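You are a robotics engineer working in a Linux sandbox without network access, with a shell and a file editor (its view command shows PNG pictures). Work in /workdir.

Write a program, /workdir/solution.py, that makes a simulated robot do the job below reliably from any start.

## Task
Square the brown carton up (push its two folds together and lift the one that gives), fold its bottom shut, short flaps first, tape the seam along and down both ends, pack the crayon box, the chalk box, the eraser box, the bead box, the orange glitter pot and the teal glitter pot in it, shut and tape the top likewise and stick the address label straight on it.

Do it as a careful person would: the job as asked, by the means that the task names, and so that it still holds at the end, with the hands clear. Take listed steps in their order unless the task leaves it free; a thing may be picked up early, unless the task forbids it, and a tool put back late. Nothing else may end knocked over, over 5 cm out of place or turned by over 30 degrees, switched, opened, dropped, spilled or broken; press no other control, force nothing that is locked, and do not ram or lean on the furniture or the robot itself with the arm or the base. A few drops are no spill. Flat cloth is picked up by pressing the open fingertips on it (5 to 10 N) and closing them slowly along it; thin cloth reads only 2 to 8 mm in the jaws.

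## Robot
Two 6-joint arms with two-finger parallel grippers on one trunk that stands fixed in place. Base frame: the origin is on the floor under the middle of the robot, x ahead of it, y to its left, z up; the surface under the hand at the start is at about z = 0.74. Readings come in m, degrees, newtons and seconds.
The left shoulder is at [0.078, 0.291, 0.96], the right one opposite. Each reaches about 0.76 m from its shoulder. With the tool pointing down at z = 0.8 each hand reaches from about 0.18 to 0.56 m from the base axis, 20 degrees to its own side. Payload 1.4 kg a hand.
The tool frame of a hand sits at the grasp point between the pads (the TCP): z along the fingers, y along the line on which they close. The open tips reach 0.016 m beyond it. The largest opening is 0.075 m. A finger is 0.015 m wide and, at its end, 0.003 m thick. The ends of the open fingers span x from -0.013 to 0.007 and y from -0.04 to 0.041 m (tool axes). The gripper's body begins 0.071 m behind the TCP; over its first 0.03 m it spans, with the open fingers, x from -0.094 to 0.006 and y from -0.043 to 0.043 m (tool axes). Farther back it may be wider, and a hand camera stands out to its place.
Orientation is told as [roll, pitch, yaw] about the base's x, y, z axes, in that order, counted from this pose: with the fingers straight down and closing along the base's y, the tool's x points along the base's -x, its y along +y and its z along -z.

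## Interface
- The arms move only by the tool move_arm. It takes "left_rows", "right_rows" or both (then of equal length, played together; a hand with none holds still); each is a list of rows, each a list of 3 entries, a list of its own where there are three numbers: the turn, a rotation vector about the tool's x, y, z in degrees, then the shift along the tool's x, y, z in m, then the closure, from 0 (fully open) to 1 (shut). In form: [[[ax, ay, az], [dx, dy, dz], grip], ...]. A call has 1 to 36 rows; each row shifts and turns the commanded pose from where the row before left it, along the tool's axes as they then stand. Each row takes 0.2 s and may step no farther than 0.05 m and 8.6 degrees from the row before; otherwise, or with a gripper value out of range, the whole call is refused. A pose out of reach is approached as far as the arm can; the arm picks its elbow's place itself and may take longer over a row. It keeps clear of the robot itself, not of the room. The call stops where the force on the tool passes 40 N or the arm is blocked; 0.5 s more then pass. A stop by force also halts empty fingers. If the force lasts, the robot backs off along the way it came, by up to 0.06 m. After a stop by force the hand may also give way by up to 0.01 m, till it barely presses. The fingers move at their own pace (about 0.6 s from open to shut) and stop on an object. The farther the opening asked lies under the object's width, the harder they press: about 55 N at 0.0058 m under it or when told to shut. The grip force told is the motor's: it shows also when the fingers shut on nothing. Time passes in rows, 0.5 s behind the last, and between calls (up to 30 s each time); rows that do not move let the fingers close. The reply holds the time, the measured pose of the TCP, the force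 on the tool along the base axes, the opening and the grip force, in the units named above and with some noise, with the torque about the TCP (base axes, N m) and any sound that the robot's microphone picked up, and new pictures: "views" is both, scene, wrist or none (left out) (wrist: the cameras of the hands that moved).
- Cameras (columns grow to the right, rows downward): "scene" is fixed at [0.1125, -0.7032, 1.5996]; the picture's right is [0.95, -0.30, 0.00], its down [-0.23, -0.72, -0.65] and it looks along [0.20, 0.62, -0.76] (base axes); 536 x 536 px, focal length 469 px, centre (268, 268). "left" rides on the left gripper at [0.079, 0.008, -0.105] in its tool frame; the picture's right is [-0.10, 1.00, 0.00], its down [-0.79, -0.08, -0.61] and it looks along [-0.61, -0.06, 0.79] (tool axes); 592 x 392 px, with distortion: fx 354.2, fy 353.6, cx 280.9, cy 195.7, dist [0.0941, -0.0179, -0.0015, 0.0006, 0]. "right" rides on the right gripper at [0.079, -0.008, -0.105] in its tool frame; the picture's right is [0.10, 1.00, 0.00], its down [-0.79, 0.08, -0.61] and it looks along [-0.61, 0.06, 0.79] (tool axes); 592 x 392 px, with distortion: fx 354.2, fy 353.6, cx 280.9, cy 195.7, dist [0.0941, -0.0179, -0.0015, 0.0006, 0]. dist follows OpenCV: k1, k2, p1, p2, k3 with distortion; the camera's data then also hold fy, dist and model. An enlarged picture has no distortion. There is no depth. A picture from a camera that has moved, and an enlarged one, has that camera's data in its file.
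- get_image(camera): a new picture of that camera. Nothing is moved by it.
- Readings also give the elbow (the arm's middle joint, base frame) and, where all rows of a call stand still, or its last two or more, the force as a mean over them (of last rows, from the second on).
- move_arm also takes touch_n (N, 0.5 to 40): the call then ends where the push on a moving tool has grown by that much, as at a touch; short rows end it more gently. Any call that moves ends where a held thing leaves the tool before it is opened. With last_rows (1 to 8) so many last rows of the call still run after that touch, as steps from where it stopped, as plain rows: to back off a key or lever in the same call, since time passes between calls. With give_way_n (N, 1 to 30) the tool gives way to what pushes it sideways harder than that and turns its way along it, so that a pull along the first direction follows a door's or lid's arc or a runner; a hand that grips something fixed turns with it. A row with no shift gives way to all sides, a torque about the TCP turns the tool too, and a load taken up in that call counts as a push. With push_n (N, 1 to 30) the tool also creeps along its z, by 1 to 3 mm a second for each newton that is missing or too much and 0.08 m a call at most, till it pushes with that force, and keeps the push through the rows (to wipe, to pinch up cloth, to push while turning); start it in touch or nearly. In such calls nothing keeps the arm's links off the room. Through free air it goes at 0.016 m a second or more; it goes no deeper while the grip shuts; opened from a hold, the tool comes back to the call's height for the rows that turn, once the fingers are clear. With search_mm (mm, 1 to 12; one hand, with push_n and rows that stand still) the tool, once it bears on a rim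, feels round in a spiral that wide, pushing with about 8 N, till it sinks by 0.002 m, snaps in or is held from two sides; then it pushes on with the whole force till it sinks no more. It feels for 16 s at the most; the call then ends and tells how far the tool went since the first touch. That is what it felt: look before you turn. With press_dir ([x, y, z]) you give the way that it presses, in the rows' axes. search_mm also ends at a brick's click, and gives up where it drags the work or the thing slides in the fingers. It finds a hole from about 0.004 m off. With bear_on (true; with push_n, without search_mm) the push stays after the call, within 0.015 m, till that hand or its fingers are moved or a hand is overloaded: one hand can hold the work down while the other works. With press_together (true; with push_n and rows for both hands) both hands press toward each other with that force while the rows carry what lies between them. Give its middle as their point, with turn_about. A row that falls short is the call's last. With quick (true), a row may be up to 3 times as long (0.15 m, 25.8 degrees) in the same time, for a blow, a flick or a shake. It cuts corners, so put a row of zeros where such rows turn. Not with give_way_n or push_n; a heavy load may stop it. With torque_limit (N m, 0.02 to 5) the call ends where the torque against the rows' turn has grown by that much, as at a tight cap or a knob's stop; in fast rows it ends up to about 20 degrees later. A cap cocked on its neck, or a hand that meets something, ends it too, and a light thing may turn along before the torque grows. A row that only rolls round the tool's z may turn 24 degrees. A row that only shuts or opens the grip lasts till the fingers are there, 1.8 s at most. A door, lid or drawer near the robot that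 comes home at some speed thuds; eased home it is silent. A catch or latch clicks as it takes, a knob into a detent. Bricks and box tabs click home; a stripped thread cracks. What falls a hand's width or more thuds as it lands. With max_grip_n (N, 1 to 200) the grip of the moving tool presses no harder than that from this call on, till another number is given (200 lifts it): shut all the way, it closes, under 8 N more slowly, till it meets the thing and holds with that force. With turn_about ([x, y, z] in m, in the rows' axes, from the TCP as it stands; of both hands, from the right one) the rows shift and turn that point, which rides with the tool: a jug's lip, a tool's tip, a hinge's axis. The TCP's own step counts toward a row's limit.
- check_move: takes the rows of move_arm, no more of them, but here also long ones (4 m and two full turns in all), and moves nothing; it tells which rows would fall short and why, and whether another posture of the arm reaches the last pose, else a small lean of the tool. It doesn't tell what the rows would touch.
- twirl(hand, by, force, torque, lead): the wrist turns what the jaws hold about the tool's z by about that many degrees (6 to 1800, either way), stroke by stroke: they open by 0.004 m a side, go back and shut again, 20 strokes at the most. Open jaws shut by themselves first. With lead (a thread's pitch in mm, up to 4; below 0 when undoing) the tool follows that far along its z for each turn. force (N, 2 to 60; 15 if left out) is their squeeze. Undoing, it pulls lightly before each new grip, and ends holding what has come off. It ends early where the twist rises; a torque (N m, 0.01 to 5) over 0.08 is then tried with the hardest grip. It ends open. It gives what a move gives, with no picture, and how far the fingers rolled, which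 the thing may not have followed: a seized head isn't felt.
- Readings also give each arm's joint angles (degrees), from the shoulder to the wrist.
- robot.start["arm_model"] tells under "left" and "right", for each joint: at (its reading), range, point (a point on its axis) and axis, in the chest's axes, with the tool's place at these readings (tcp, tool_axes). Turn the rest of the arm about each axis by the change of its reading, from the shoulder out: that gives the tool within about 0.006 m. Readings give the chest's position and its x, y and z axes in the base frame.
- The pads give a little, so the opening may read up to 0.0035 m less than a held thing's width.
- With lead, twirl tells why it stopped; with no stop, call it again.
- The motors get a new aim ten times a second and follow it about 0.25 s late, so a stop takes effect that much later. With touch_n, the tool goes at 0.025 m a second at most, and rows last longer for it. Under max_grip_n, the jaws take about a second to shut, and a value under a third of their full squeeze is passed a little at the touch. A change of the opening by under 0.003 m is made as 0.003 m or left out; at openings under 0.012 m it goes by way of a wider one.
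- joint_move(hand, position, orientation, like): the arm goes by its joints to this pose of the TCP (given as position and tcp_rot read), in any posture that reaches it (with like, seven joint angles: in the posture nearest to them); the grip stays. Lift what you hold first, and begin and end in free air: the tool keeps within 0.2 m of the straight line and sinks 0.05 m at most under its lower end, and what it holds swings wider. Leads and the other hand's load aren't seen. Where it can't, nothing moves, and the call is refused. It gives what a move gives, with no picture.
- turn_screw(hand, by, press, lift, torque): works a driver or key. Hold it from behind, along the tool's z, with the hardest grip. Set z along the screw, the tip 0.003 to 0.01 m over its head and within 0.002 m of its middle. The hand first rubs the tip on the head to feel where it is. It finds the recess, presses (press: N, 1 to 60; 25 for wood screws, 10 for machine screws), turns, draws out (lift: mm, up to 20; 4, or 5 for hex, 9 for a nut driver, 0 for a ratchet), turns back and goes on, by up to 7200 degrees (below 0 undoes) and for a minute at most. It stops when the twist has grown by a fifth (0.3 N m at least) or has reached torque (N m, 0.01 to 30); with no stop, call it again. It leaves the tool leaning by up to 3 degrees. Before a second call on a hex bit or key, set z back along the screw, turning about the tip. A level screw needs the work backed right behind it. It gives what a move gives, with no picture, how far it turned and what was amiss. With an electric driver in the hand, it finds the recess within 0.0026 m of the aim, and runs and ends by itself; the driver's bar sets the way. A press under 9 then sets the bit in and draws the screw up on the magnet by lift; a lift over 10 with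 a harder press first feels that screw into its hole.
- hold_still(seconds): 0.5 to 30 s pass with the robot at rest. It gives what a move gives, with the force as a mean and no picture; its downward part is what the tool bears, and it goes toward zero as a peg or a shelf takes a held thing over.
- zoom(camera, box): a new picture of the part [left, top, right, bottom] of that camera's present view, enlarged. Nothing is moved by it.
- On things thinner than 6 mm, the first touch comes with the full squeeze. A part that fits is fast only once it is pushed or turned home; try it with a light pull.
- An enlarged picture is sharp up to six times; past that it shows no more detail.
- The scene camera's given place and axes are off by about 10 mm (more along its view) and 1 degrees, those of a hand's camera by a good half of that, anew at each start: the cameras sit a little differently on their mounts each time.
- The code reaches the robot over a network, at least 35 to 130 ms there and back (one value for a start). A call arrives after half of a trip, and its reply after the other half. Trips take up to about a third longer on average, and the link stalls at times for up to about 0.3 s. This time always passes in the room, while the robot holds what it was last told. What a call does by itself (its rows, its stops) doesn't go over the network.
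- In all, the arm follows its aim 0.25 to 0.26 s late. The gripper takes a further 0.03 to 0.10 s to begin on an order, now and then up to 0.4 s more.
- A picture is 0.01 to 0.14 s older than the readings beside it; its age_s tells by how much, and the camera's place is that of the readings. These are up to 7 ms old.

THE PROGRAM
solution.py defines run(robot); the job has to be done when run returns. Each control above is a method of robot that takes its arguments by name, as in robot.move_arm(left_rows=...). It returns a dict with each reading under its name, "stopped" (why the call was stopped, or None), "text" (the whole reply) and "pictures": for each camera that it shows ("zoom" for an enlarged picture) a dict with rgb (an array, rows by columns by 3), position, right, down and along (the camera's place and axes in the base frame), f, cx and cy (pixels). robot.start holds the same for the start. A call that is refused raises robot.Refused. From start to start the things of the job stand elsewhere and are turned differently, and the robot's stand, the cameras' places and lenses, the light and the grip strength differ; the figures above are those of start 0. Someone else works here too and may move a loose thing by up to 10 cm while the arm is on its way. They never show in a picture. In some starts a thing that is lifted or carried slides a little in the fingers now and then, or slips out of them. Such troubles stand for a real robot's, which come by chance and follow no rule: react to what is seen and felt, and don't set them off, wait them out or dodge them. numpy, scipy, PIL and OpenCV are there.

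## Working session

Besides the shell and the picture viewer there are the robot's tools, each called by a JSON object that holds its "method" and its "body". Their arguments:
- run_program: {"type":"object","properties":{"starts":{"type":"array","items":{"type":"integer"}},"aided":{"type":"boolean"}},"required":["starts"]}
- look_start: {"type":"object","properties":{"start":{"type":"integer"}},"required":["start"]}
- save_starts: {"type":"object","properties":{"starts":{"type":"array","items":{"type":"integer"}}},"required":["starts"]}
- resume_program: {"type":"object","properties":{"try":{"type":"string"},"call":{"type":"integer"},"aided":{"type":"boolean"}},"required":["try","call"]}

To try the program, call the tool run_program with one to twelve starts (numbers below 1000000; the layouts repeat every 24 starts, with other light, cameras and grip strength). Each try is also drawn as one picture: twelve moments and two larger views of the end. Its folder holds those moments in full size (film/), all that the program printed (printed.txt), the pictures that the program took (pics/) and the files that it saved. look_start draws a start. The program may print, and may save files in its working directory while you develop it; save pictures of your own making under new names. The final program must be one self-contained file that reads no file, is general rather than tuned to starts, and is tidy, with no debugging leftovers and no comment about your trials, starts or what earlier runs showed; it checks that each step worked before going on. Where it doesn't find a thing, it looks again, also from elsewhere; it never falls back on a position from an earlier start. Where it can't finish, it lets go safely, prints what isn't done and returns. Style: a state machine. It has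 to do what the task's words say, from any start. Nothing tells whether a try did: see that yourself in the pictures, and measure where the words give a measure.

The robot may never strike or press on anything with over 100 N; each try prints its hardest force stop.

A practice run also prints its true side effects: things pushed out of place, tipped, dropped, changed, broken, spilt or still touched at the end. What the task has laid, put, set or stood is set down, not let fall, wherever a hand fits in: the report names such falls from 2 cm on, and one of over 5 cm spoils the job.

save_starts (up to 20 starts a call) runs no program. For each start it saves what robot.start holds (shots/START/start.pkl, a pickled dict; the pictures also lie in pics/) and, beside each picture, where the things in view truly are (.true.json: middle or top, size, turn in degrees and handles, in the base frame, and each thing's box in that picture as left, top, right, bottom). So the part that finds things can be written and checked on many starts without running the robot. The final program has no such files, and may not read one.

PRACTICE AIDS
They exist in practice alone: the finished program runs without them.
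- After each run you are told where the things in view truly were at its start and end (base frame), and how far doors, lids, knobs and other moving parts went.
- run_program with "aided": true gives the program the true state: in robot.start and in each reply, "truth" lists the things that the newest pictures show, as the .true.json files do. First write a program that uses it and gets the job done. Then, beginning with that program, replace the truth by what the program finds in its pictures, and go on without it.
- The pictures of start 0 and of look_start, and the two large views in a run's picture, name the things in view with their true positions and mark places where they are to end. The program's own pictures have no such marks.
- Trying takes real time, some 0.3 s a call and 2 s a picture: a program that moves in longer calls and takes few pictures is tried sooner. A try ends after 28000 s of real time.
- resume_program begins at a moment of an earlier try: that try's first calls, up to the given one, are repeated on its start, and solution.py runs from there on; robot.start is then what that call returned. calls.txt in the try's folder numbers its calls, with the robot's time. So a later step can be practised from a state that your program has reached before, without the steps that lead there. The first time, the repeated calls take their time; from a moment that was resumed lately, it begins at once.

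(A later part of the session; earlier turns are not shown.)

View /workdir/start0/pics/000_scene.png

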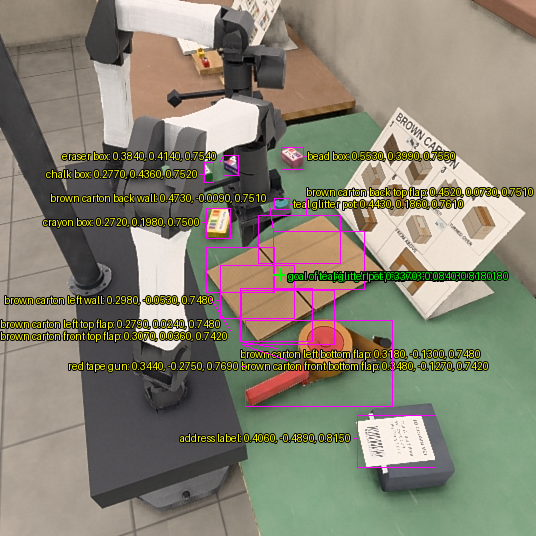

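```bash
cd /workdir && cat dev/t24.py | head -60; cat dev/t10.py | head -40; cat dev/e26.py; ls runs | tail -15; nproc; free -g
```

```text
from t23 import *
rng=np.random.default_rng(0); ims=[]
def pic(r,call):
    s=cv2.imread(glob.glob('/workdir/runs/%s_start14/s%04d_*.jpg'%(r,call))[0],0).astype(float); fs=glob.glob('/workdir/runs/%s_start14/pics/*zoom.png'%r)
    return cam(max(fs,key=lambda f: np.corrcoef(cv2.imread(f,0).ravel(),s.ravel())[0,1]))
def show(c,C):
    im=np.clip(c.rgb,0,255).astype(np.uint8); P,D,S=open_edges(C,c.pose.p)
    for u,v in c.project(P[S]): cv2.circle(im,(int(round(u)),int(round(v))),2,(255,0,0),-1)
    draw(im,c,panel_corners(C)[8:],(0,0,255)); ims.append(im)
for r,call in (('047',125),('072',153),('072',168),('072',180),('072',231),('075',241),('076',301)):
    T=[C for c,t,C in cases(r) if c==call][0]; c=pic(r,call); up=np.nan_to_num(T.upper,nan=30); print(r,call,T.corner,T.upper)
    for k in range(3):
        shear=12 if call<170 else 0; bend=vec(8,20,8,8) if call<200 else vec(8,8,15,15)
        G=standing(*(T.pose.p[:2]+rng.normal(size=2)*.012),T.pose.yaw+rng.normal()*6,T.corner+rng.normal()*shear,tuple(np.minimum(up+rng.normal(size=4)*bend,92)))
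        t0=time.time(); f=locate_carton([c],G,shear=shear,bend=bend); F=f.found
        print('    ',err(F.pose,T.pose,360),round(F.corner-T.corner),ints(F.upper),'own %.2f c %.2f s %.2f %.1fs'%(*f[1:],time.time()-t0))
    show(c,F)
c=pic('035',89); flat=flat_truth(truth(14))
for k in range(3):
    G=Carton(flat@level(*rng.normal(size=2)*.012,0,rng.normal()*5)@Pose(vec(.012,0,.07),rot(X,90)),62+10*rng.normal(),OPEN,OPEN); f=locate_carton([c],G,shear=12); F=f.found; print(ints(1000*F.pose.p),round(F.pose.yaw),round(F.corner),ints(F.upper),f[1:])
show(c,F); save('m.png',ims,4,.8)
from off import *
import time
b=fake_body(); b.things={}
for yaw in (-115,-90,-65):
    print('yaw',yaw,' y = -.02 .04 .10 .16 .22   square(room,pitches) | standup room for work x=.45,.51')
    for x in (.34,.38,.42,.46,.50):
        s='%.2f'%x; u=''
        for y in (-.02,.04,.10,.16,.22):
            S=Squaring(b,level(x,y,TABLE,yaw)); s+=' %3d(%3d,%3d)'%(S.room,*S.pitch.values())
            u+=' '+'/'.join('%3d'%StandingUp(b,S.lying(73),standing(wx,-.05,-38,73)).room for wx in (.45,.51))
        print(s,'|',u)
LONG, SHORT = .2135, .1535
def square(job, body, snapit=True):
    F=job.flat; U=F.R[:,0]
    def finger(u,z,lean): return tip_at(F@vec(u,0,z),F.R@rot(Z,90)@rot(X,lean)@DOWN)
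    def gap(): return norm(body.left.tip-body.right.tip)
    body.travel('left',finger(-.2,.12,-8),1); body.travel('right',finger(.2,.12,30),1)
    body.move(finger(-.192,.015,-8),finger(.197,.015,30)); body.settle('left','right')
    body.move([finger(-.192,.002,-8),finger(-.184,.003,-8)],[finger(.197,.002,30),finger(.183,.002,30)],speed=.04)
    body.move([18*U,18*U,18*U],[-18*U,finger(.178,.04,30),finger(.172,.06,30)],speed=.035); arms('gap %.3f'%gap())
    A=lambda th: -.184+.065*min(th-15,75)/75
    def C(th): return finger(A(th)+.004+LONG+.153*cos(th)+.002*sin(th),.002+.153*sin(th),np.interp(th,[0,90,135],[30,40,35]))
    steps=[(35,10),(45,6),(60,4),(75,3),(90,2),(105,2)]
    body.move([(finger(A(th),.004,-8-37*(th-15)/90),f*U) for th,f in steps],[(C(th),-f*U-3*Z*(th>70)) for th,f in steps],speed=.07); arms('105')
    a=A(90)
    body.move([(finger(a-.03,.02,-45),0*U),finger(a-.07,.07,-30),finger(a-.10,.15,-15)],-3.5*Z)
    body.move(right=[C(th) for th in (115,125,134)],speed=.08); arms('135',['right']); snap('135',F.p+.08*Z,.33)
    E=C(134); body.move(right=[(E.shifted(.01*U+.03*Z),0*U),E.shifted(.06*U+.075*Z),E.shifted(.16*U+.09*Z)],speed=.1)
    return F@level(a+.004+LONG/2,0,.0787,0)
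def pinch(K,bend,skew,side,u=0):
    d=cos(bend)*Y-sin(bend)*Z
    return K@Pose(-.048*d+u*X,axes(cos(skew)*d+sin(skew)*X,y=side*np.cross(X,d)))
def lift_path(K,E,bend,lean,ks):
    out=[]
    for k in ks:
        tilt=np.interp(k,[0,.7,1],[0,85,90]); yaw=wrap(heading(E.R[:,0])-K.yaw)*np.interp(k,[0,.3,.9],[0,0,1])
        p=K.p+np.interp(k,[0,.15,.9],[0,0,1])*(E.p-K.p); p[2]=np.interp(k,[0,.15,.35,.5,.7,.9,1],[K.p[2],.95,.985,.985,.955,.93,E.p[2]])
        out.append((Pose(p,rot(Z,yaw)@K.R@rot(X,-tilt)),np.interp(k,[0,.3,1],[bend,10,lean])))
    return out
def plan_pinch(body,hand,T,th,E,u=0):
    K=T@Pose(vec(.0768*cos(th),-.0465,.0768*sin(th)),np.eye(3)); EK=E@Pose(vec(.0768*cos(th),.0768*sin(th),.1678),rot(X,-90))
    opts=[(b,sk,sd,ln) for b in (15,25,35,45) for sk in range(-45,46,15) for sd in (1,-1) for ln in (-15,0,15)]
    ks=[0,.15,.35,.5,.7,.9,1]
    e=body.ease(hand,[[pinch(K,b,sk,sd,u).shifted(-.06*K.R[:,1])]+[pinch(Q,bb,sk,sd,u) for Q,bb in lift_path(K,EK,b,ln,ks)] for b,sk,sd,ln in opts])
    score=np.minimum(e,10)*3-np.array([.5*b-.2*ln for b,sk,sd,ln in opts]); k=score.argmax()
    return K,EK,opts[k],e[k]
def experiment(job, body, state):
    if not RESUME: drive(job,state); checkpoint("square")
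    T=square(job,body); c=T.p
    body.obstacles['tube']=block(T,(-.13,-.125,-.08),(.17,.125,.08)); body.park('right'); job.T=T; checkpoint('lying')
    snap('lying',c,.33); T,th,_=tube_truth(T)
    body.obstacles['tube']=block(T,(-.13,-.125,-.08),(.15,.125,.08))
    E=level(.40,0,TABLE,T.yaw)
    K,EK,(b,sk,sd,ln),e=plan_pinch(body,'left',T,th,E); log(b,sk,sd,ln,e)
    P=pinch(K,b,sk,sd); V=K.R[:,1]
    body.travel('left',P.shifted(-.06*V+.06*Z),0); body.move(left=P.shifted(-.06*V-.008*Z)); body.settle('left'); snap('before',c,.33)
    body.move(left=[P.shifted(-.005*Z)],speed=.06); snap('in',c,.33)
    body.move(left=[P,1,1,1,1]); arms('shut'); snap('shut',c,.33); tube_truth(T)
    body.obstacles.pop('tube'); checkpoint('pinched')
    for ks in ([.15,.25,.35],[.42,.5,.6,.7],[.8,.9],[1]):
        body.move(left=[pinch(Q,bb,sk,sd) for Q,bb in lift_path(K,EK,b,ln,ks)],speed=.1,spin=30); arms(ks[-1],['left']); snap(ks[-1],c,.33); T,th,_=tube_truth(T,th)
    job.E=E; checkpoint('stood')
    body.move(left=[0,0,0]); body.move(left=body.left.aimed@Pose(vec(0,0,-.05),np.eye(3))); snap('free',c,.33); job.T,th,_=tube_truth(T,th); checkpoint('free')
087_start14
088_start14
089_start14
090_start0
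090_start1
090_start10
090_start11
090_start2
090_start3
090_start4
090_start5
090_start6
090_start7
090_start8
090_start9
2
               total        used        free      shared  buff/cache   available
Mem:               3           0           3           0           0           3
Swap:              0           0           0
```

```bash
cd /workdir && python3 - <<'E'
import re
def sub(f,a,b,n=1):
    s=open(f).read(); assert s.count(a)>=1,(f,a); open(f,'w').write(s.replace(a,b) if n==0 else s.replace(a,b,n))
# geometry helpers
sub('src/f_carton.py','''CORNERS = vec(*[(x, y, z) for x in (-1, 1) for y in (-1, 1) for z in (-1, 1)])


def corners_of(box):
    return box.pose @ (CORNERS * box.half)


def standing''','''

def standing''')
sub('src/a_head.py','''def inside(corners, points):''','''def corners_of(box):
    return box.pose @ (vec(*[(x, y, z) for x in (-1, 1) for y in (-1, 1) for z in (-1, 1)]) * box.half)


def gap(box, others):
    """The least distance between the corners of one box and the others, or theirs and it."""
    return min(distance_to(a, corners_of(b)).min() for other in others for a, b in ((box, other), (other, box)))


def near(frame, other, distance, turn):
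    return norm((frame.p - other.p)[:2]) < distance and abs(wrap(frame.yaw - other.yaw)) < turn


def inside(corners, points):''')
sub('src/d_body.py','''        return np.array([self.ease(hand, tip_at(point, ATTITUDES), obstacles, width=0, touched=near)
                         for point, near in zip(points, touched)])''','''        return np.array([self.ease(hand, tip_at(point, ATTITUDES), obstacles, width=0, touched=there)
                         for point, there in zip(points, touched)])''')
sub('src/e_flat.py','''        if sum(len(e.points) for e in edges) < 25:
            return None''','''        points = np.abs(np.vstack([e.points for e in edges]))
        if (points[:, 0] > .175).sum() < 6 or (points[:, 1] > .116).sum() < 12:
            return None''')
# squaring
sub('src/g1_square.py','''        options = [(bend, lean, side, first, last) for bend in (15, 25, 35, 45) for lean in (-15, 0, 15) for side in (1, -1)
                   for first in range(-45, 46, 15) for last in [first]]''','''        options = [(bend, lean, side, skew) for bend in (15, 25, 35, 45) for lean in (-15, 0, 15) for side in (1, -1)
                   for skew in range(-45, 46, 15)]''')
sub('src/g1_square.py','bend, lean, side, skew, _ = option','bend, lean, side, skew = option')
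sub('src/g1_square.py','''def slide(body, way, shapes, clamps, obstacles, press=4 * X):''','''def sliding_way(start, goal, shape, card):
    """Frames from one place to another, bent away from the card. `shape` is the thing's block in its frame."""
    way = [start]
    steps = int(max(norm(goal.p - start.p) / .02, abs(wrap(goal.yaw - start.yaw)) / 8)) + 1
    for step in range(steps):
        way.append(start.toward(goal, (step + 1) / steps))
        while gap(moved(shape, way[-1]), [card]) < .012:
            way[-1] = way[-1].shifted(-.003 * X)
    return way


def slide(body, way, shape, clamps, press):''')
sub('src/g1_square.py','''    touched = [[TABLE_TOP, shape] for shape in shapes]
''','''    touched = [[TABLE_TOP, moved(shape, frame)] for frame in way]
''')
sub('src/g1_square.py','spots[:, k], obstacles, touched)','spots[:, k], body.surroundings, touched)')
sub('src/g1_square.py','''FLAT_HALF = vec(.18, .1215, .0065)
''','''FLAT = block(BASE, (-.18, -.1215, 0), (.18, .1215, .013))
''')
sub('src/g1_square.py','''def flat_block(flat):
    return Block(flat.shifted(FLAT_HALF[2] * Z), FLAT_HALF)


''','')
sub('src/g1_square.py','''[body.things[name] for name in ("card", "feeder") if name in body.things]''','''[body.things["card"], body.things["feeder"]]''')
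sub('src/a_head.py','''def distance_to(box, points):''','''def moved(box, frame):
    return Block(frame @ box.pose, box.half)


def distance_to(box, points):''')
for f in ('src/e_flat.py','src/g7_see.py'):
    s=open(f).read(); s=re.sub(r'\bmoved\(','varied(',s); open(f,'w').write(s)
# gun
s=open('src/g3_tape.py').read()
a=s.index('AHEAD, REVERSED = '); b=s.index('class Taping')
s=s[:a]+'''END, LEG = LONG / 2 + SKIN, .042


def gun_grip(tilt, turn=0):
    return tip_at(vec(-.055, -.017, .005), rot(Y, -tilt) @ rot(Z, turn) @ DOWN)


REVERSED = gun_grip(10, 180)


def gun_room(gun, obstacles):
    return min((distance_to(box, gun @ GUN_BALLS[:, :3]) - GUN_BALLS[:, 3]).min() for box in obstacles)


def grip_rooms(body, places, grips, obstacles=()):
    """For each place of the gun, the least room that the hand has for taking it in these grips."""
    return body.easiest("right", [[(place @ grip).shifted(up * Z) for grip in grips for up in (0, .07)] for place in places],
                        obstacles, width=.05)


def plain_grip(body, gun):
    """The most upright grip that reaches the gun where it lies."""
    grips = [gun_grip(tilt) for tilt in (10, 16, 22, 28)]
    return max(grips, key=lambda grip: min(grip_rooms(body, [gun], [grip])[0], 8))


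def gun_rest(body, grip, obstacles, on_table):
    """A free place where the gun can be laid down in this grip and taken up in the reversed one."""
    places = [level(x, y, TABLE, yaw) for x in np.arange(.21, .6, .015) for y in np.arange(-.63, -.1, .015)
              for yaw in (*range(-100, -20, 5), *range(20, 111, 5))]
    places = [place for place in places if on_table(place @ vec((-.03, -.02, 0), (.05, .03, 0), (.06, -.04, 0))).min() > .005]
    places = [place for place, room in zip(places, grip_rooms(body, places, [grip, REVERSED])) if room > 6]
    balls = np.array([place @ GUN_BALLS[:, :3] for place in places])
    gaps = np.min([(distance_to(box, balls) - GUN_BALLS[:, 3]).min(1) for box in obstacles], 0)
    rooms = grip_rooms(body, places, [grip, REVERSED], obstacles)
    best = np.argmax(np.minimum(1000 * gaps, 30) + np.minimum(rooms, 20) - 30 * ((gaps < .008) | (rooms < 6)))
    log("  gun rest", places[best].p, round(places[best].yaw), round(1000 * gaps[best]), round(rooms[best]))
    return places[best]


def over_gun(body, gun, grip):
    body.approach("right", (gun @ grip).shifted(.07 * Z), closure(.05), 0)


def holds_gun(body):
    return .014 < body.right.width < .028


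def take_gun(body, gun, grip):
    """From above the gun, take it up; tell whether the jaws hold its handle."""
    pose, arm = gun @ grip, body.right
    body.move(right=pose.shifted(.025 * Z))
    body.settle("right")
    body.move(right=pose, speed=.05)
    body.settle("right", tries=1)
    body.move(right=[1, 1, 1, 1], max_grip_n=200); arms("gun", ["right"])
    if not holds_gun(body):
        body.move(right=[closure(.05)] * 3 + [pose.shifted(.07 * Z)])
        return False
    del body.things["gun"]
    arm.carry(arm.pose.inverse() @ gun, GUN_BALLS, 4.3, vec(.02, 0, .028))
    body.move(right=pose.shifted(.07 * Z), speed=.08)
    return holds_gun(body)


def lay_gun(body, gun):
    arm = body.right
    pose = gun @ arm.held.inverse()
    body.travel("right", pose.shifted(.07 * Z))
    body.move(right=pose.shifted(.015 * Z), speed=.1)
    body.settle("right")
    body.move(right=pose, speed=.04)
    arm.carry()
    body.move(right=[pose] + [closure(.05)] * 3 + [pose.shifted(.07 * Z)], speed=.1)


'''+s[b:]
s=s.replace('''        self.body.approach("right", self.pose(wall - .04, -.045, -15), None, 0)
        self.roll(wall, -.045, -15, 3)
        wall = self.roller[0]
        for z in (-.045, -.03, -.015):''','''        self.body.approach("right", self.pose(wall - .03, -LEG, -15), None, 0)
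        self.body.move(right=self.pose(wall - .014, -LEG, -15), speed=.05)
        self.body.settle("right")
        self.roll(wall, -LEG, -15, 3)
        wall = self.roller[0]
        for z in (-LEG, -.028, -.015):''')
s=s.replace('(-.015, -.032, -.048)','(-.015, -.03, -LEG)').replace('self.roll(wall, -.048, lean, -7)','self.roll(wall, -LEG, lean, -7)')
s=s.replace('(.12, -.045, 52)','(.12, -LEG, 52)')
open('src/g3_tape.py','w').write(s)
# goods
sub('src/g5_pack.py','''def pick(body, name, place, grip):
    """Take a thing up gently, and tell whether the jaws hold it."""
    good, arm = GOODS[name], body.left
    pose = place @ gripping(grip)
    width = section(good, grip._replace(skew=0))
    body.travel("left", pose.shifted(.06 * Z), closure(max(opening(good), section(good, grip) + .02)))
''','''def over_good(body, name, place, grip):
    good = GOODS[name]
    body.approach("left", (place @ gripping(grip)).shifted(.06 * Z), closure(max(opening(good), section(good, grip) + .02)), 0)


def pick(body, name, place, grip):
    """From above a thing, take it up gently; tell whether the jaws hold it."""
    good, arm = GOODS[name], body.left
    pose = place @ gripping(grip)
    width = section(good, grip._replace(skew=0))
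''')
sub('src/g6_label.py','for x in (.048, -.048)]','for x in (.048, -.062)]')
# eyes
s=open('src/g7_see.py').read()
a=s.index('    def overviews(self):')
s=s[:a]+'''    def beside_carton(self, name, camera):
        """The picture, with what the carton may hide of one of the goods marked as unseen."""
        carton = self.body.things.get("carton")
        if name in GOODS and isinstance(carton, Carton):
            camera = camera.placed(camera.pose)
            camera.clear = camera.clear.copy()
            points = panel_corners(carton).reshape(-1, 3)
            if camera.pose.local(points)[:, 2].min() > .03:
                cv2.fillConvexPoly(camera.clear, cv2.convexHull(camera.project(points).astype(np.int32)), 0)
        return camera

    def overviews(self):
        """Pictures of the table: from the scene camera, and then from hands that are free to look round."""
        body = self.body
        body.park(*body.idle)
        camera = body.overview()
        if self.table is None:
            self.table = table_top(camera)
        yield camera.confine(self.table)
        for hand, x, y in self.LOOKOUTS:
            if hand in body.idle:
                camera = body.view(hand, vec(x, y, TABLE), .4)
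                body.park(hand)
                yield camera.confine(self.table)

    def seek(self, *names):
        """Look for things all over the table; give the names of those that were not found."""
        missing = list(names)
        for camera in self.overviews():
            for name in list(missing):
                fit = spot(self.beside_carton(name, camera), LOOKS[name]); seen(name, fit, [camera])
                if is_sure(fit, .4):
                    self.note(name, fit.found)
                    missing.remove(name)
            if not missing:
                break
        return missing

    def find(self, name):
        if self.seek(name):
            raise Trouble(f"the {name} is not to be seen")
        return self.places[name]

    def confirm(self, name, hand):
        """Whether a hand's camera, or else the scene camera, shows the thing about where it was; notes just where."""
        was, cameras = self.places[name], [self.body.picture(hand)]
        if name in GOODS:
            cameras.append(self.beside_carton(name, self.body.look(was.p, .12)))
        fit = locate(cameras, LOOKS[name], was, .006); seen(name, fit, cameras)
        if is_sure(fit, .2):
            return near(self.note(name, fit.found), was, .012, 8)
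        self.find(name)
        return False

    def flat(self, guess=None):
        """The frame of the flat carton: near a guess, or anywhere on the table."""
        body = self.body
        flat = guess and flat_from_edges([body.look(guess.p, .28)], guess)
        for camera in () if flat else self.overviews():
            flat = spot_flat(camera)
            close = flat and (body.look(flat.p, .28) if near(camera.pose, body.scene.pose, .1, 10) else camera)
            flat = flat and facing_of_flat(close, flat)
            flat = flat and (flat_from_edges([close], flat) or flat)
            if flat:
                break
        if not flat:
            raise Trouble("the flat carton is not to be seen")
        body.things["carton"] = moved(FLAT, flat); seen("flat", flat, [])
        return flat

    def carton(self, guess, **doubt):
        """The carton as it is now, from a guess; None if it is not like that."""
        body = self.body
        points = panel_corners(guess).reshape(-1, 3)
        body.things["carton"] = guess
        body.unblock(points)
        cameras = [body.look(points.mean(0), .26)]
        for hand in [None] + body.idle[::-1]:
            if hand:
                cameras.append(body.view(hand, guess.pose.p, .38))
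            fit = locate_carton(cameras, guess, **doubt); seen("carton", fit, cameras, guess, doubt)
            if fit.own > .6 and fit.contrast > 1.2 and fit.seen > .55:
                body.things["carton"] = fit.found
                return fit.found
        return None
'''
open('src/g7_see.py','w').write(s)
E
cat > src/h_job.py <<'E'


# ---------------------------------------------------------------- laying out the work

def work_spot(card, on_table):
    """The carton as it is to stand: in easy reach, well on the table and clear of the card."""
    def cost(carton):
        return abs(carton.pose.p[0] - .47) + 10 * (max(.13 - on_table(carton.pose.p), 0) + max(.04 - gap(carton.hull, [card]), 0))

    return min((standing(x, -.05 - .5 * max(x - .47, 0), -38) for x in np.arange(.43, .531, .005)), key=cost)


def work_zones(carton, beside=.14):
    """What must be free round the carton, for the hands and for the gun."""
    ground = level(*carton.pose.p[:2], TABLE, carton.pose.yaw)
    return [block(ground, (-.2, -.14, 0), (.15, beside, .06)), block(ground, (-.2, -.04, 0), (.22, .04, .06))]


def squaring_room(body, flat, work):
    squaring = Squaring(body, flat)
    return min(squaring.room, StandingUp(body, squaring.lying(65), work._replace(corner=65)).room)


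def squaring_spot(body, flat, work):
    """The place nearest to the flat carton where it can be squared and stood up."""
    places = [level(x, y, TABLE, yaw) for x in (.43, .45, .47, .49) for y in (0, .04, .08, .12) for yaw in (-100, -90, -80)]
    places = [place for place in places if gap(moved(FLAT, place), [body.things["card"]]) > .015]
    places.sort(key=lambda place: norm(place.p - flat.p) + .002 * abs(wrap(place.yaw - flat.yaw)))
    rooms = []
    for place in [flat] + places:
        rooms.append(squaring_room(body, place, work))
        if rooms[-1] > (8 if place is flat else 11):
            break
    log("  squaring rooms", ints(rooms))
    return ([flat] + places)[int(np.argmax(rooms))]


# ---------------------------------------------------------------- the job

ANY_CARD = block(BASE, (.6, -.45, .7), (1.2, .4, 1.04))
SQUARE, LABEL_ON, GUN_BACK = "square the carton up", "stick the label on", "put the tape gun back"
SHUT_END = {end: f"fold the {end} shut and tape it" for end in ("bottom", "top")}
PACK = {name: f"pack the {name}" for name in GOODS}


class Job:
    """The state machine. Each state does one step, checks it and names the next state.

    After trouble the hands let go and draw back, and the state begins again with a new look."""

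    TRIES = {"make_room": 16, "place_flat": 10, "pack": 24, "true_up": 8, "centre": 8, "lean": 8, "fold": 8, "tape": 6}

    def __init__(self, robot):
        self.body = Body(robot)
        self.eyes = Eyes(self.body)
        self.state, self.visits = "find_carton", Counter()
        self.todo = [SQUARE, SHUT_END["bottom"], *PACK.values(), SHUT_END["top"], LABEL_ON]
        self.flat = self.flat_goal = self.carton = self.work = None
        self.gun_home = self.gun_rest = self.gun_grip = self.in_hand = None

    def step(self):
        self.visits[self.state] += 1
        if self.visits[self.state] > self.TRIES.get(self.state, 4):
            raise Trouble(f"no progress in state {self.state}")
        try:
            self.state = getattr(self, self.state)()
        except (Trouble, self.body.robot.Refused) as trouble:
            print(f"{self.state}: {trouble}"); log("TROUBLE", self.state, trouble)
            self.let_go()

    def let_go(self):
        """Put down what is held, stop pressing, and draw the hands back."""
        body = self.body
        if "gun" not in body.things and self.gun_rest is not None and holds_gun(body):
            self.lay_gun(self.gun_rest)
        if self.in_hand and body.left.width > .02:
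            self.put_aside()
        self.in_hand = None
        for hand, arm in body.arms.items():
            arm.carry()
            pinching = arm.grip == 1 and arm.width > .0012
            body.move(**{hand: [FREE] + [closure(arm.width + .02)] * 3 * pinching}, max_grip_n=200)
        for hand in HANDS:
            body.leave(hand)
        body.park(*HANDS)

    def done(self, step):
        if step in self.todo:
            self.todo.remove(step)

    @property
    def end(self):
        """The end of the carton that is being shut."""
        return "bottom" if SHUT_END["bottom"] in self.todo else "top"

    def see_carton(self, **doubt):
        carton = self.eyes.carton(self.carton, **doubt) or self.eyes.carton(self.carton, **{**doubt, "spread": .05, "turn": 20})
        if carton is None:
            raise Trouble("the carton is not as expected")
        self.carton = carton
        return carton

    # -------------------------------------------------------------- getting ready

    def find_carton(self):
        body = self.body
        body.move(left=0.0, right=0.0)
        body.things["card"] = ANY_CARD
        self.flat = self.eyes.flat()
        self.eyes.seek("card")
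        return "calibrate"

    def calibrate(self):
        body, sightings = self.body, {}
        for hand, arm in body.arms.items():
            sightings[hand] = []
            for pose in calibration_poses(body, hand, self.flat, 11):
                body.travel(hand, pose)
                body.wait(.5)
                camera = body.picture(hand)
                edges = aligned_on_flat(camera, self.flat)
                if edges is not None:
                    sightings[hand].append(Sighting(arm.q - WIND_UP * arm.strain, camera, edges))
            body.park(hand)
        before, self.flat = self.flat, self.eyes.flat(self.flat)
        camera = body.look(self.flat.p, .28)
        edges = aligned_on_flat(camera, self.flat)
        if not near(before, self.flat, .005, 1.5) or edges is None or min(map(len, sightings.values())) < 6:
            return "calibrate"
        self.flat, misfits = calibrate(body, self.flat, sightings, [Sighting(None, camera, edges)]); log("calibrated", {h: len(s) for h, s in sightings.items()}, np.round(misfits, 1), self.flat.p, self.flat.yaw)
        return "survey"

    def survey(self):
        body, eyes = self.body, self.eyes
        eyes.table = None
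        missing = eyes.seek("card", "gun", "feeder", *GOODS)
        if missing:
            raise Trouble("not to be seen: " + ", ".join(missing))
        self.work = work_spot(body.things["card"], eyes.on_table)
        self.flat = eyes.flat(self.flat)
        self.flat_goal = squaring_spot(body, self.flat, self.work); log("  work", self.work.pose.p, "flat", self.flat.p, round(self.flat.yaw), "->", self.flat_goal.p, round(self.flat_goal.yaw))
        return "shift_gun"

    def zones(self, beside=.14):
        """What must be kept free for the steps to come."""
        zones = work_zones(self.work, beside)
        if SQUARE in self.todo:
            zones += [moved(FLAT, frame) for frame in sliding_way(self.flat, self.flat_goal, FLAT, self.body.things["card"])]
            zones.append(block(self.flat_goal, (-.225, -.09, 0), (.225, .09, .06)))
        return zones

    def fetch_gun(self, grip=None):
        """Take the gun up in this grip, or in the plain one that reaches it."""
        body, eyes = self.body, self.eyes
        for _ in range(4):
            gun = eyes.places["gun"] if "gun" in body.things else eyes.find("gun")
            chosen = grip or plain_grip(body, gun)
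            over_gun(body, gun, chosen)
            if eyes.confirm("gun", "right") and take_gun(body, eyes.places["gun"], chosen):
                return chosen
            body.right.carry()
        raise Trouble("the tape gun could not be taken")

    def lay_gun(self, place):
        lay_gun(self.body, place)
        self.eyes.note("gun", place)
        if not self.eyes.confirm("gun", "right"):
            raise Trouble("the tape gun does not lie where it was put")

    def shift_gun(self):
        """Lay the gun out of the way, and turned so that it can be taken for taping."""
        body, eyes = self.body, self.eyes
        self.gun_grip = self.fetch_gun()
        self.gun_rest = eyes.places["gun"]
        if self.gun_home is None:
            self.gun_home = eyes.places["gun"]
            self.todo.append(GUN_BACK)
        self.gun_rest = gun_rest(body, self.gun_grip, self.zones() + body.surroundings, eyes.on_table)
        self.lay_gun(self.gun_rest)
        body.park("right")
        return "make_room"

    def take(self, name, to_pack):
        """Take up one of the goods; tell whether the jaws hold it."""
        body, eyes = self.body, self.eyes
        grip, _ = best_grip(body, name, eyes.places[name], to_pack)
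        over_good(body, name, eyes.places[name], grip)
        if not eyes.confirm(name, "left"):
            return False
        self.in_hand = name
        if not pick(body, name, eyes.places[name], grip):
            raise Trouble(f"the {name} is not held")
        return True

    def put_aside(self):
        body, good = self.body, GOODS[self.in_hand]
        spots = grid((.27, .18), (.6, .56), .02, TABLE).reshape(-1, 3)
        gaps = np.min([distance_to(zone, spots) for zone in self.zones(.17)] + [self.eyes.on_table(spots)], 0)
        place = set_aside(body, self.in_hand, spots[gaps > good.size[0] / 2 + .025, :2])
        self.eyes.note(self.in_hand, place)
        self.in_hand = None

    def make_room(self):
        """Move the goods that lie in the way of the work."""
        for name in GOODS:
            if name not in self.body.things:
                self.eyes.find(name)
            if gap(self.body.things[name], self.zones(.17)) < .008:
                if self.take(name, False):
                    self.put_aside()
                return "make_room"
        self.body.park("left")
        return "place_flat"

    # -------------------------------------------------------------- opening the carton

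    def place_flat(self):
        body = self.body
        self.flat = self.eyes.flat(self.flat)
        if near(self.flat, self.flat_goal, .01, 4) or squaring_room(body, self.flat, self.work) > 8:
            return "square"
        way = sliding_way(self.flat, self.flat_goal, FLAT, body.things["card"])
        count = slide(body, way, FLAT, FLAT_CLAMPS, vec(5, 0, -2))
        if not count:
            raise Trouble("the flat carton cannot be slid into reach")
        self.flat = way[count - 1]
        body.things["carton"] = moved(FLAT, self.flat)
        body.park(*HANDS)
        return "place_flat"

    def square(self):
        body = self.body
        squaring = Squaring(body, self.flat)
        squaring.reach()
        if not near(self.eyes.flat(self.flat), self.flat, .006, 2):
            return "place_flat"
        if not squaring.pop(14 + 4 * self.visits["square"]):
            self.let_go()
            return "place_flat"
        squaring.open(); dbg("opened")
        self.carton = squaring.lying(62)
        return "stand_up"

    def stand_up(self):
        body = self.body
        lying = self.see_carton(spread=.02, shear=14)
        upright = self.work._replace(corner=lying.corner)
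        standing_up = StandingUp(body, lying, upright); log("  stand", standing_up.option, round(standing_up.room))
        standing_up.reach()
        if not standing_up.pinch():
            raise Trouble("the flap is not between the jaws")
        standing_up.lift(); dbg("stood")
        self.carton = upright
        return "true_up"

    def true_up(self):
        """Bring the tube to its spot and square it, with the far flap leaned in as a brace."""
        lean_far_flap(self.body, self.see_carton(spread=.02, turn=10, shear=12), self.work); dbg("trued")
        self.carton = self.work.folded([FAR], 25)
        return "crease"

    def crease(self):
        carton = self.see_carton(shear=10, bend=(6, 15, 6, 6))
        if carton.upper[FAR] < 10 or not near(carton.pose, self.work.pose, .025, 10):
            return "true_up"
        crease_far_flap(self.body, carton)
        self.carton = carton.folded([FAR], 60)
        self.done(SQUARE)
        return "fold"

    # -------------------------------------------------------------- shutting and taping an end

    def fold(self):
        body = self.body
        body.park("right")
        carton = self.see_carton(shear=6 * (self.end == "bottom"), bend=(10, 15, 10, 10))
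        folding = Folding(body, carton._replace(corner=90.0))
        folding.short_flaps(body)
        folding.left_flap(body)
        folding.right_flap(body)
        self.carton = carton._replace(corner=90.0, upper=SHUT)
        if min(self.see_carton(bend=(0, 0, 15, 15)).upper) < 78:
            raise Trouble("the flaps are not shut")
        return "tape"

    def tape(self):
        body, carton = self.body, self.carton._replace(upper=SHUT)
        self.fetch_gun(REVERSED)
        taping = Taping(body, carton)
        taping.begin(); dbg("begun")
        taping.hold_down(carton); dbg("held")
        taping.finish(); dbg("cut")
        self.lay_gun(self.gun_rest)
        body.move(left=[FREE, body.left.aimed.shifted(.04 * Z)])
        body.park(*HANDS)
        return "check_tape"

    def check_tape(self):
        carton = self.see_carton(bend=(0, 0, 15, 15)); tape_views(self, carton)
        if min(carton.upper) < 78:
            raise Trouble("the tape does not hold the flaps")
        end = self.end
        self.carton = carton._replace(upper=SHUT)
        self.done(SHUT_END[end])
        return "turn" if end == "bottom" else "label"

    def turn(self):
        turn_over(self.body, self.carton)
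        self.carton = standing(*self.carton.pose.p[:2], self.carton.pose.yaw, lower=SHUT)
        self.see_carton(spread=.02, turn=8)
        return "centre"

    def slide_carton(self, goal):
        body, carton = self.body, self.carton
        shape = moved(carton.hull, carton.pose.inverse())
        way = sliding_way(carton.pose, level(*goal.p[:2], carton.pose.p[2], goal.yaw), shape, body.things["card"])
        count = slide(body, way, shape, CARTON_CLAMPS, 4 * X)
        if not count:
            raise Trouble("the carton cannot be slid")
        self.carton = body.things["carton"] = carton._replace(pose=way[count - 1])
        self.see_carton()

    def centre(self):
        if not near(self.carton.pose, self.work.pose, .018, 7):
            self.slide_carton(self.work.pose)
            return "centre"
        return "pack" if set(PACK.values()) & set(self.todo) else "lean"

    def pack(self):
        body = self.body
        name = next(name for name, step in PACK.items() if step in self.todo)
        place = self.eyes.places[name] if name in body.things else self.eyes.find(name)
        to_pack = best_grip(body, name, place, True)[1] > 6
        if not self.take(name, to_pack):
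            return "pack"
        if not to_pack:
            self.put_aside()
            return "pack"
        if not put_in(body, self.carton, name):
            raise Trouble(f"the {name} did not get into the carton")
        self.in_hand = None
        self.done(PACK[name])
        self.see_carton(spread=.006, turn=3); inside_view(self)
        return "centre"

    def lean(self):
        self.body.park("left")
        lean_far_flap(self.body, self.carton)
        self.carton = self.carton.folded([FAR], 25)
        return "fold"

    # -------------------------------------------------------------- the label, and clearing up

    def label(self):
        body, eyes = self.body, self.eyes
        body.travel("right", body.lookout("right", eyes.places["feeder"].shifted(.075 * Z).p, .25))
        if not eyes.confirm("feeder", "right"):
            return "label"
        labelling = Labelling(body, eyes.places["feeder"].shifted(.075 * Z), self.carton)
        labelling.take(); label_view(self, labelling, "taken")
        labelling.bring(); label_view(self, labelling, "laid")
        labelling.stick(); label_view(self, labelling, "stuck")
        labelling.smooth()
        body.park(*HANDS); label_view(self, labelling, "smoothed")
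        self.done(LABEL_ON)
        return "return_gun"

    def return_gun(self):
        body, carton = self.body, self.see_carton(bend=(0,) * 4)

        def in_the_way(shift):
            hull = Block(carton.hull.pose.shifted(shift), carton.hull.half)
            room = min(1000 * gun_room(self.gun_home, [hull]), grip_rooms(body, [self.gun_home], [self.gun_grip], [hull])[0] + 4)
            return room < (22 if shift.any() else 10) - 15 * (grip_rooms(body, [self.gun_home], [self.gun_grip])[0] < 18)

        shift = next(y * Y for y in np.arange(0, .3, .01) if y > .28 or not in_the_way(y * Y))
        if shift.any():
            self.slide_carton(carton.pose.shifted(shift))
            return "return_gun"
        self.fetch_gun(self.gun_grip)
        self.lay_gun(self.gun_home)
        body.park(*HANDS)
        self.done(GUN_BACK)
        return None
E
python3 - <<'E'
f='/workdir/src/d_body.py'; s=open(f).read()
a=s.index('    def view(self, hand'); b=s.index('    @property\n    def idle')
s=s[:a]+'''    def lookout(self, hand, target, distance, side=Z):
        """The tool pose from which a hand's camera sees a target, from as near to one side as the arm easily gets."""
        arm, poses = self.arms[hand], self.viewpoint(hand, target, distance, ATTITUDES)
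        rooms = self.ease(hand, poses, self.outlines, partner=self.other(hand).q)
        best = np.argmin(crowding(rooms[:, None], 28) + 300 * ATTITUDES @ self.eye(hand).R @ SIGHT @ unit(side)
                         + .15 * np.abs(arm.angles(poses) - arm.aim).sum(1))
        return Pose(poses.p[best], poses.R[best])

    def view(self, hand, target, distance=.28, side=Z):
        self.travel(hand, self.lookout(hand, target, distance, side))
        self.wait(.5)
        return self.picture(hand)

'''+s[b:]
open(f,'w').write(s)
E
cat src/*.py > tmp/lib.py; python3 -m pyflakes tmp/lib.py 2>/dev/null | grep -v "'log'\|'ints'\|'dbg'\|'arms'\|'seen'" ; python3 -m py_compile tmp/lib.py
```

```text
(no output)
```

```bash
cd /workdir && cat > dev/dry.py <<'E'
"""kinematic dry run: python3 dev/dry.py [-v] layouts..."""
import sys,time,traceback
from off import *
import lib
VERB='-v' in sys.argv
LINES=[]
def _log(*a):
    LINES.append(' '.join(map(str,a)))
    if VERB: print(*a)
lib.log=_log
for n in ('seen','tape_views','inside_view','label_view'): setattr(lib,n,lambda *a,**k: None)
LAY=pickle.load(open('/workdir/tmp/layouts.pkl','rb'))
class Refused(Exception): pass
FakeRobot.Refused=Refused
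W={}
def play(self,paths,**o):
    job=W['job']; n=max(len(p) for p in paths.values()); W['t']+=.2*n+.6
    for h,path in paths.items():
        a=self.arms[h]; q=np.array([r[0] for r in path])
        skip=W.get('target'); things={k:v for k,v in self.things.items() if k not in('carton',skip) and not(k=='gun' and h=='right')}
        if 'gun' in self.things and h=='left': things['gun']=self.things['gun']
        m,r=a.balls(q)
        for k,t in things.items():
            d=(distance_to(t,m)-r).min()
            if d<.004 and not(k=='feeder' and job.state=='label' and d>-.004): W['hits'].setdefault((job.state,h,k),[]).append(d)
        rj=room_in_joints(q).min()
        if rj<1: W['hits'].setdefault((job.state,h,'joints'),[]).append(rj/1000)
        d=min((distance_to(b,m[:,4:])-np.minimum(r[4:],.022)).min() for b in (STAND,MAST))
        if d<-.003: W['hits'].setdefault((job.state,h,'stand'),[]).append(d)
        a.q=a.aim=q[-1]; a.grip=path[-1][1]; a.force=path[-1][2]
        a.width=max(WIDEST*(1-a.grip),W['width'][h] if a.grip>.3 else 0)
        if a.grip<.9 and WIDEST*(1-a.grip)>W['width'][h]: W['width'][h]=0
    g=self.clearance('left',self.left.q[None],[],self.right.q)[0]
    if g<-.003: W['hits'].setdefault((job.state,'both','arms'),[]).append(g)
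    return True
Body.play=play; Body.wait=lambda s,t: None; Body.picture=lambda s,*a,**k: None; Body.look=lambda s,*a,**k: None; Body.overview=lambda s: None
def wrapf(name,pre):
    f=getattr(lib,name)
    def g(*a,**k): pre(*a,**k); return f(*a,**k)
    setattr(lib,name,g)
wrapf('take_gun',lambda *a: W['width'].update(right=.021))
def prepick(body,name,place,grip): W['width']['left']=section(GOODS[name],grip._replace(skew=0)); W['target']=name
wrapf('pick',prepick)
_pop=Squaring.pop; Squaring.pop=lambda s,f: (_pop(s,f),True)[1]
_pinch=StandingUp.pinch; StandingUp.pinch=lambda s: (_pinch(s),True)[1]
def seek(self,*names):
    self.body.park(*self.body.idle); self.table=W['table']
    for n in names:
        self.note(n,self.places.get(n) or W['places'][n])
    return []
Eyes.seek=seek; Eyes.confirm=lambda s,n,h: True
def flat(self,guess=None):
    f=guess or W['flat']; self.body.things['carton']=moved(FLAT,f); return f
Eyes.flat=flat
def carton(self,guess,**d):
    self.body.things['carton']=guess; self.body.unblock(panel_corners(guess).reshape(-1,3)); return guess
Eyes.carton=carton
def cal(self):
    for h in HANDS:
        P=calibration_poses(self.body,h,self.flat,11)
        if len(P)<11: _log('!! calibration poses',h,len(P))
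    return 'survey'
Job.calibrate=cal
def dry(n,until=None):
    pl,tb,fl=LAY[n]; pl={k:Pose(*v) for k,v in pl.items()}
    if n==19: pl['gun']=level(.42,-.24,TABLE,0)
    if n==23: pl['gun']=level(.47,-.19,TABLE,0)
    if n==16: pl['bead box']=level(.4,.4,TABLE,20)
    job=Job(FakeRobot(n)); del LINES[:]
    W.update(job=job,places=pl,table=tb,flat=Pose(*fl),t=0,hits={},width=dict(left=0,right=0),target=None)
    t0=time.time(); seq=[]; err=''
    try:
        while job.state and job.state!=until:
            _log('==',job.state); seq.append(job.state); t1=time.time(); job.step()
            if time.time()-t1>12: _log('!! slow',seq[-1],round(time.time()-t1))
    except Exception as e: err=traceback.format_exc()[-400:] if not isinstance(e,Trouble) else str(e)
    c=Counter(seq)
    print('L%d sim %.0fs cpu %.0fs'%(n,W['t'],time.time()-t0),{k:v for k,v in c.items() if k in('make_room','place_flat','pack','return_gun')},err)
    for l in LINES:
        if l.startswith(('TROUBLE','!!','  gun rest','  work','  slide','  squaring')): print('     ',l[:170])
    for k,v in W['hits'].items(): print('      HIT',k,round(1000*min(v)))
    return job
if __name__=='__main__':
    for a in sys.argv[1:]:
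        if a!='-v': dry(int(a))
E
cd dev && OMP_NUM_THREADS=1 timeout 550 python3 dry.py -v 14 2>&1 | cut -c1-200 | head -150
```

```text
== find_carton
== calibrate
== survey
  squaring rooms (12)
  work [ 0.47  -0.05   0.861] flat [0.449 0.038 0.74 ] -97 -> [0.449 0.038 0.74 ] -97
== shift_gun
shift_gun: the tape gun could not be taken
TROUBLE shift_gun the tape gun could not be taken
== shift_gun
shift_gun: the tape gun could not be taken
TROUBLE shift_gun the tape gun could not be taken
== shift_gun
shift_gun: the tape gun could not be taken
TROUBLE shift_gun the tape gun could not be taken
== shift_gun
shift_gun: the tape gun could not be taken
TROUBLE shift_gun the tape gun could not be taken
== shift_gun
L14 sim 155s cpu 17s {} no progress in state shift_gun
        squaring rooms (12)
        work [ 0.47  -0.05   0.861] flat [0.449 0.038 0.74 ] -97 -> [0.449 0.038 0.74 ] -97
      TROUBLE shift_gun the tape gun could not be taken
      TROUBLE shift_gun the tape gun could not be taken
      TROUBLE shift_gun the tape gun could not be taken
      TROUBLE shift_gun the tape gun could not be taken
```

```bash
cd /workdir/dev && python3 - <<'E'
s=open('dry.py').read()
s=s.replace("""        a.width=max(WIDEST*(1-a.grip),W['width'][h] if a.grip>.3 else 0)
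        if a.grip<.9 and WIDEST*(1-a.grip)>W['width'][h]: W['width'][h]=0""","""        a.width=max(WIDEST*(1-a.grip),W['width'][h])
        if was==1 and a.grip<1: W['width'][h]=0""").replace("a.q=a.aim=q[-1];","was=a.grip; a.q=a.aim=q[-1];")
open('dry.py','w').write(s)
E
OMP_NUM_THREADS=1 timeout 550 python3 dry.py -v 14 2>&1 | grep -v '#0\|  #' | cut -c1-200 | head -150
```

```text
== find_carton
== calibrate
== survey
  squaring rooms (12)
  work [ 0.47  -0.05   0.861] flat [0.449 0.038 0.74 ] -97 -> [0.449 0.038 0.74 ] -97
== shift_gun
  gun rest [ 0.315 -0.48   0.74 ] 50 91 24
== make_room
== place_flat
== square
== stand_up
  stand (35, 15, -1, 45) 10
== true_up
  hold right F (0.0, -32, 1) (15,21,17,28,9,24,31)
  cup [10. 70.] 21
  cup [10. 45.] 44
== crease
  stance F (0.02, 24, -10) (16,13,16,18,19,18,11)
== fold
  stance F (0.005, 18, -10) (18,16,16,16,16,16,15,14)
  stance N (0.01, 9, -5) (28,26,26,24,21,16,18,18)
  hold left L (-0.09, 64, -1) (19,37,40,30,29,17,17)
  hold left R (0.05, -36, 1) (24,29,33,37,19,36,32)
  attitude right (16,15,8,19,21,19,21,19,21,19,21,19,21,19,21) (29,51,-81)
== tape
L14 sim 211s cpu 33s {'make_room': 1, 'place_flat': 1} p/lib.py", line 1662, in begin
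    self.roll(wall, -LEG, -15, 3)
    ~~~~~~~~~^^^^^^^^^^^^^^^^^^^^
  File "/workdir/tmp/lib.py", line 1654, in roll
                  ^^^^^^^^^^^^^^^^^^^^^
AttributeError: 'FakeRobot' object has no attribute 'calls'

        squaring rooms (12)
        work [ 0.47  -0.05   0.861] flat [0.449 0.038 0.74 ] -97 -> [0.449 0.038 0.74 ] -97
        gun rest [ 0.315 -0.48   0.74 ] 50 91 24
      HIT ('fold', 'both', 'arms') -14
```

```bash
cd /workdir/dev && sed -i 's/^FakeRobot.Refused=Refused/FakeRobot.Refused=Refused; FakeRobot.calls=0/' dry.py && export OMP_NUM_THREADS=1 OPENBLAS_NUM_THREADS=1 && (timeout 570 python3 dry.py 0 1 2 3 4 > ../tmp/dryA.txt 2>&1 &) ; timeout 550 python3 dry.py -v 14 2>&1 | grep -v '#0\|  #\|stroke' | cut -c1-200 | sed -n '22,150p'
```

```text
  hold left L (-0.09, 64, -1) (19,37,40,30,29,17,17)
  hold left R (0.05, -36, 1) (24,29,33,37,19,36,32)
  attitude right (16,15,8,19,21,19,21,19,21,19,21,19,21,19,21) (29,51,-81)
== tape
  attitude left (17,17,14,17,17,17,17) (-15,-85,-50)
== check_tape
== turn
  attitudes (21,21,21,19,-1) (15,-85,-50) (43,-75,-50)
  attitudes (21,21,21,21,21) (45,38,-81) (45,38,-81)
== centre
== pack
  grip crayon box True Grip(turn=180, along=np.float64(0.026), height=np.float64(0.007), tilt=38, skew=0, lean=0) 35
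  grip crayon box True Grip(turn=180, along=np.float64(0.026), height=np.float64(0.007), tilt=38, skew=0, lean=0) 35
  in (73,-25,-24) room 12 tilted 16 up [-0.     0.003  0.   ] over 0 yaw 1 (64,-21,-74)
== centre
== pack
  grip chalk box True Grip(turn=180, along=np.float64(0.022000000000000002), height=np.float64(0.009000000000000001), tilt=38, skew=0, lean=0) 34
  grip chalk box True Grip(turn=180, along=np.float64(0.022000000000000002), height=np.float64(0.009000000000000001), tilt=38, skew=0, lean=0) 34
  in (73,29,-23) room 12 tilted 16 up [-0.    -0.003  0.   ] over 1 yaw -1 (64,21,-74)
== centre
== pack
  grip eraser box True Grip(turn=0, along=np.float64(0.015000000000000003), height=np.float64(0.012799999999999999), tilt=38, skew=30, lean=6) 14
  grip eraser box True Grip(turn=0, along=np.float64(0.015000000000000003), height=np.float64(0.012799999999999999), tilt=38, skew=30, lean=6) 14
  in (73,-23,-3) room 11 tilted 8 up [-0.     0.003  0.   ] over 0 yaw -4 (63,-15,-76)
== centre
== pack
  grip bead box True Grip(turn=180, along=np.float64(0.009999999999999998), height=np.float64(0.012), tilt=46, skew=6, lean=0) 11
  grip bead box True Grip(turn=180, along=np.float64(0.009999999999999998), height=np.float64(0.012), tilt=46, skew=6, lean=0) 11
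  in (72,33,-2) room 11 tilted 8 up [-0.  0.  0.] over 2 yaw 12 (68,24,-69)
== centre
== pack
  grip orange glitter pot True Grip(turn=70, along=0, height=0.028, tilt=24, skew=0, lean=0) 14
  grip orange glitter pot True Grip(turn=70, along=0, height=0.028, tilt=24, skew=0, lean=0) 14
  in (-65,-21,-3) room 12 tilted 20 up [0.003 0.006 0.004] over 0 yaw -71 (7,-7,-100)
== centre
== pack
  grip teal glitter pot True Grip(turn=0, along=0, height=0.028, tilt=4, skew=0, lean=0) 21
  grip teal glitter pot True Grip(turn=0, along=0, height=0.028, tilt=4, skew=0, lean=0) 21
  in (-73,23,-6) room 11 tilted 6 up [-0.003 -0.003  0.004] over 0 yaw -12 (0,7,-100)
== centre
== lean
  hold right F (0.01, -28, 1) (19,23,23,28,10,24,36)
== fold
  stance F (0.005, 15, -10) (18,15,18,20,19,17,17,18)
  stance N (-0.005, 3, 0) (30,24,23,20,19,17,16,16)
  hold left L (-0.09, 60, -1) (20,30,31,24,24,9,6)
  hold left R (0.05, -36, 1) (32,35,39,37,19,41,38)
  attitude right (18,15,11,21,21,21,21,21,21,21,21,21,21,21,21) (10,58,-81)
== tape
  attitude left (17,17,14,17,17,17,17) (-15,-85,-50)
== check_tape
== label
  label (np.float64(13.989352838098807), (-50, 1), (20, 0), (180, 40, 0), '(14,13,34)')
  attitude left (22,24,24) (16,-13,-98)
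  attitude left (28,15,28,28,22,28,28,28) (15,-85,-50)
  attitude right (32,27,37,24,29,28,33,27,37,21,19,28,33) (21,0,-98)
== return_gun
  attitudes (19,19,19) (-13,-73,-67) (-13,-73,-67)
  attitudes (22,23,24) (43,75,-50) (43,75,-50)
  slide 3 of 3 (-60,83,0) (135,135,135)
== return_gun
L14 sim 797s cpu 92s {'make_room': 1, 'place_flat': 1, 'pack': 6, 'return_gun': 2} 
        squaring rooms (12)
        work [ 0.47  -0.05   0.861] flat [0.449 0.038 0.74 ] -97 -> [0.449 0.038 0.74 ] -97
        gun rest [ 0.315 -0.48   0.74 ] 50 91 24
        slide 3 of 3 (-60,83,0) (135,135,135)
      HIT ('fold', 'both', 'arms') -14
      HIT ('fold', 'left', 'stand') -13
```

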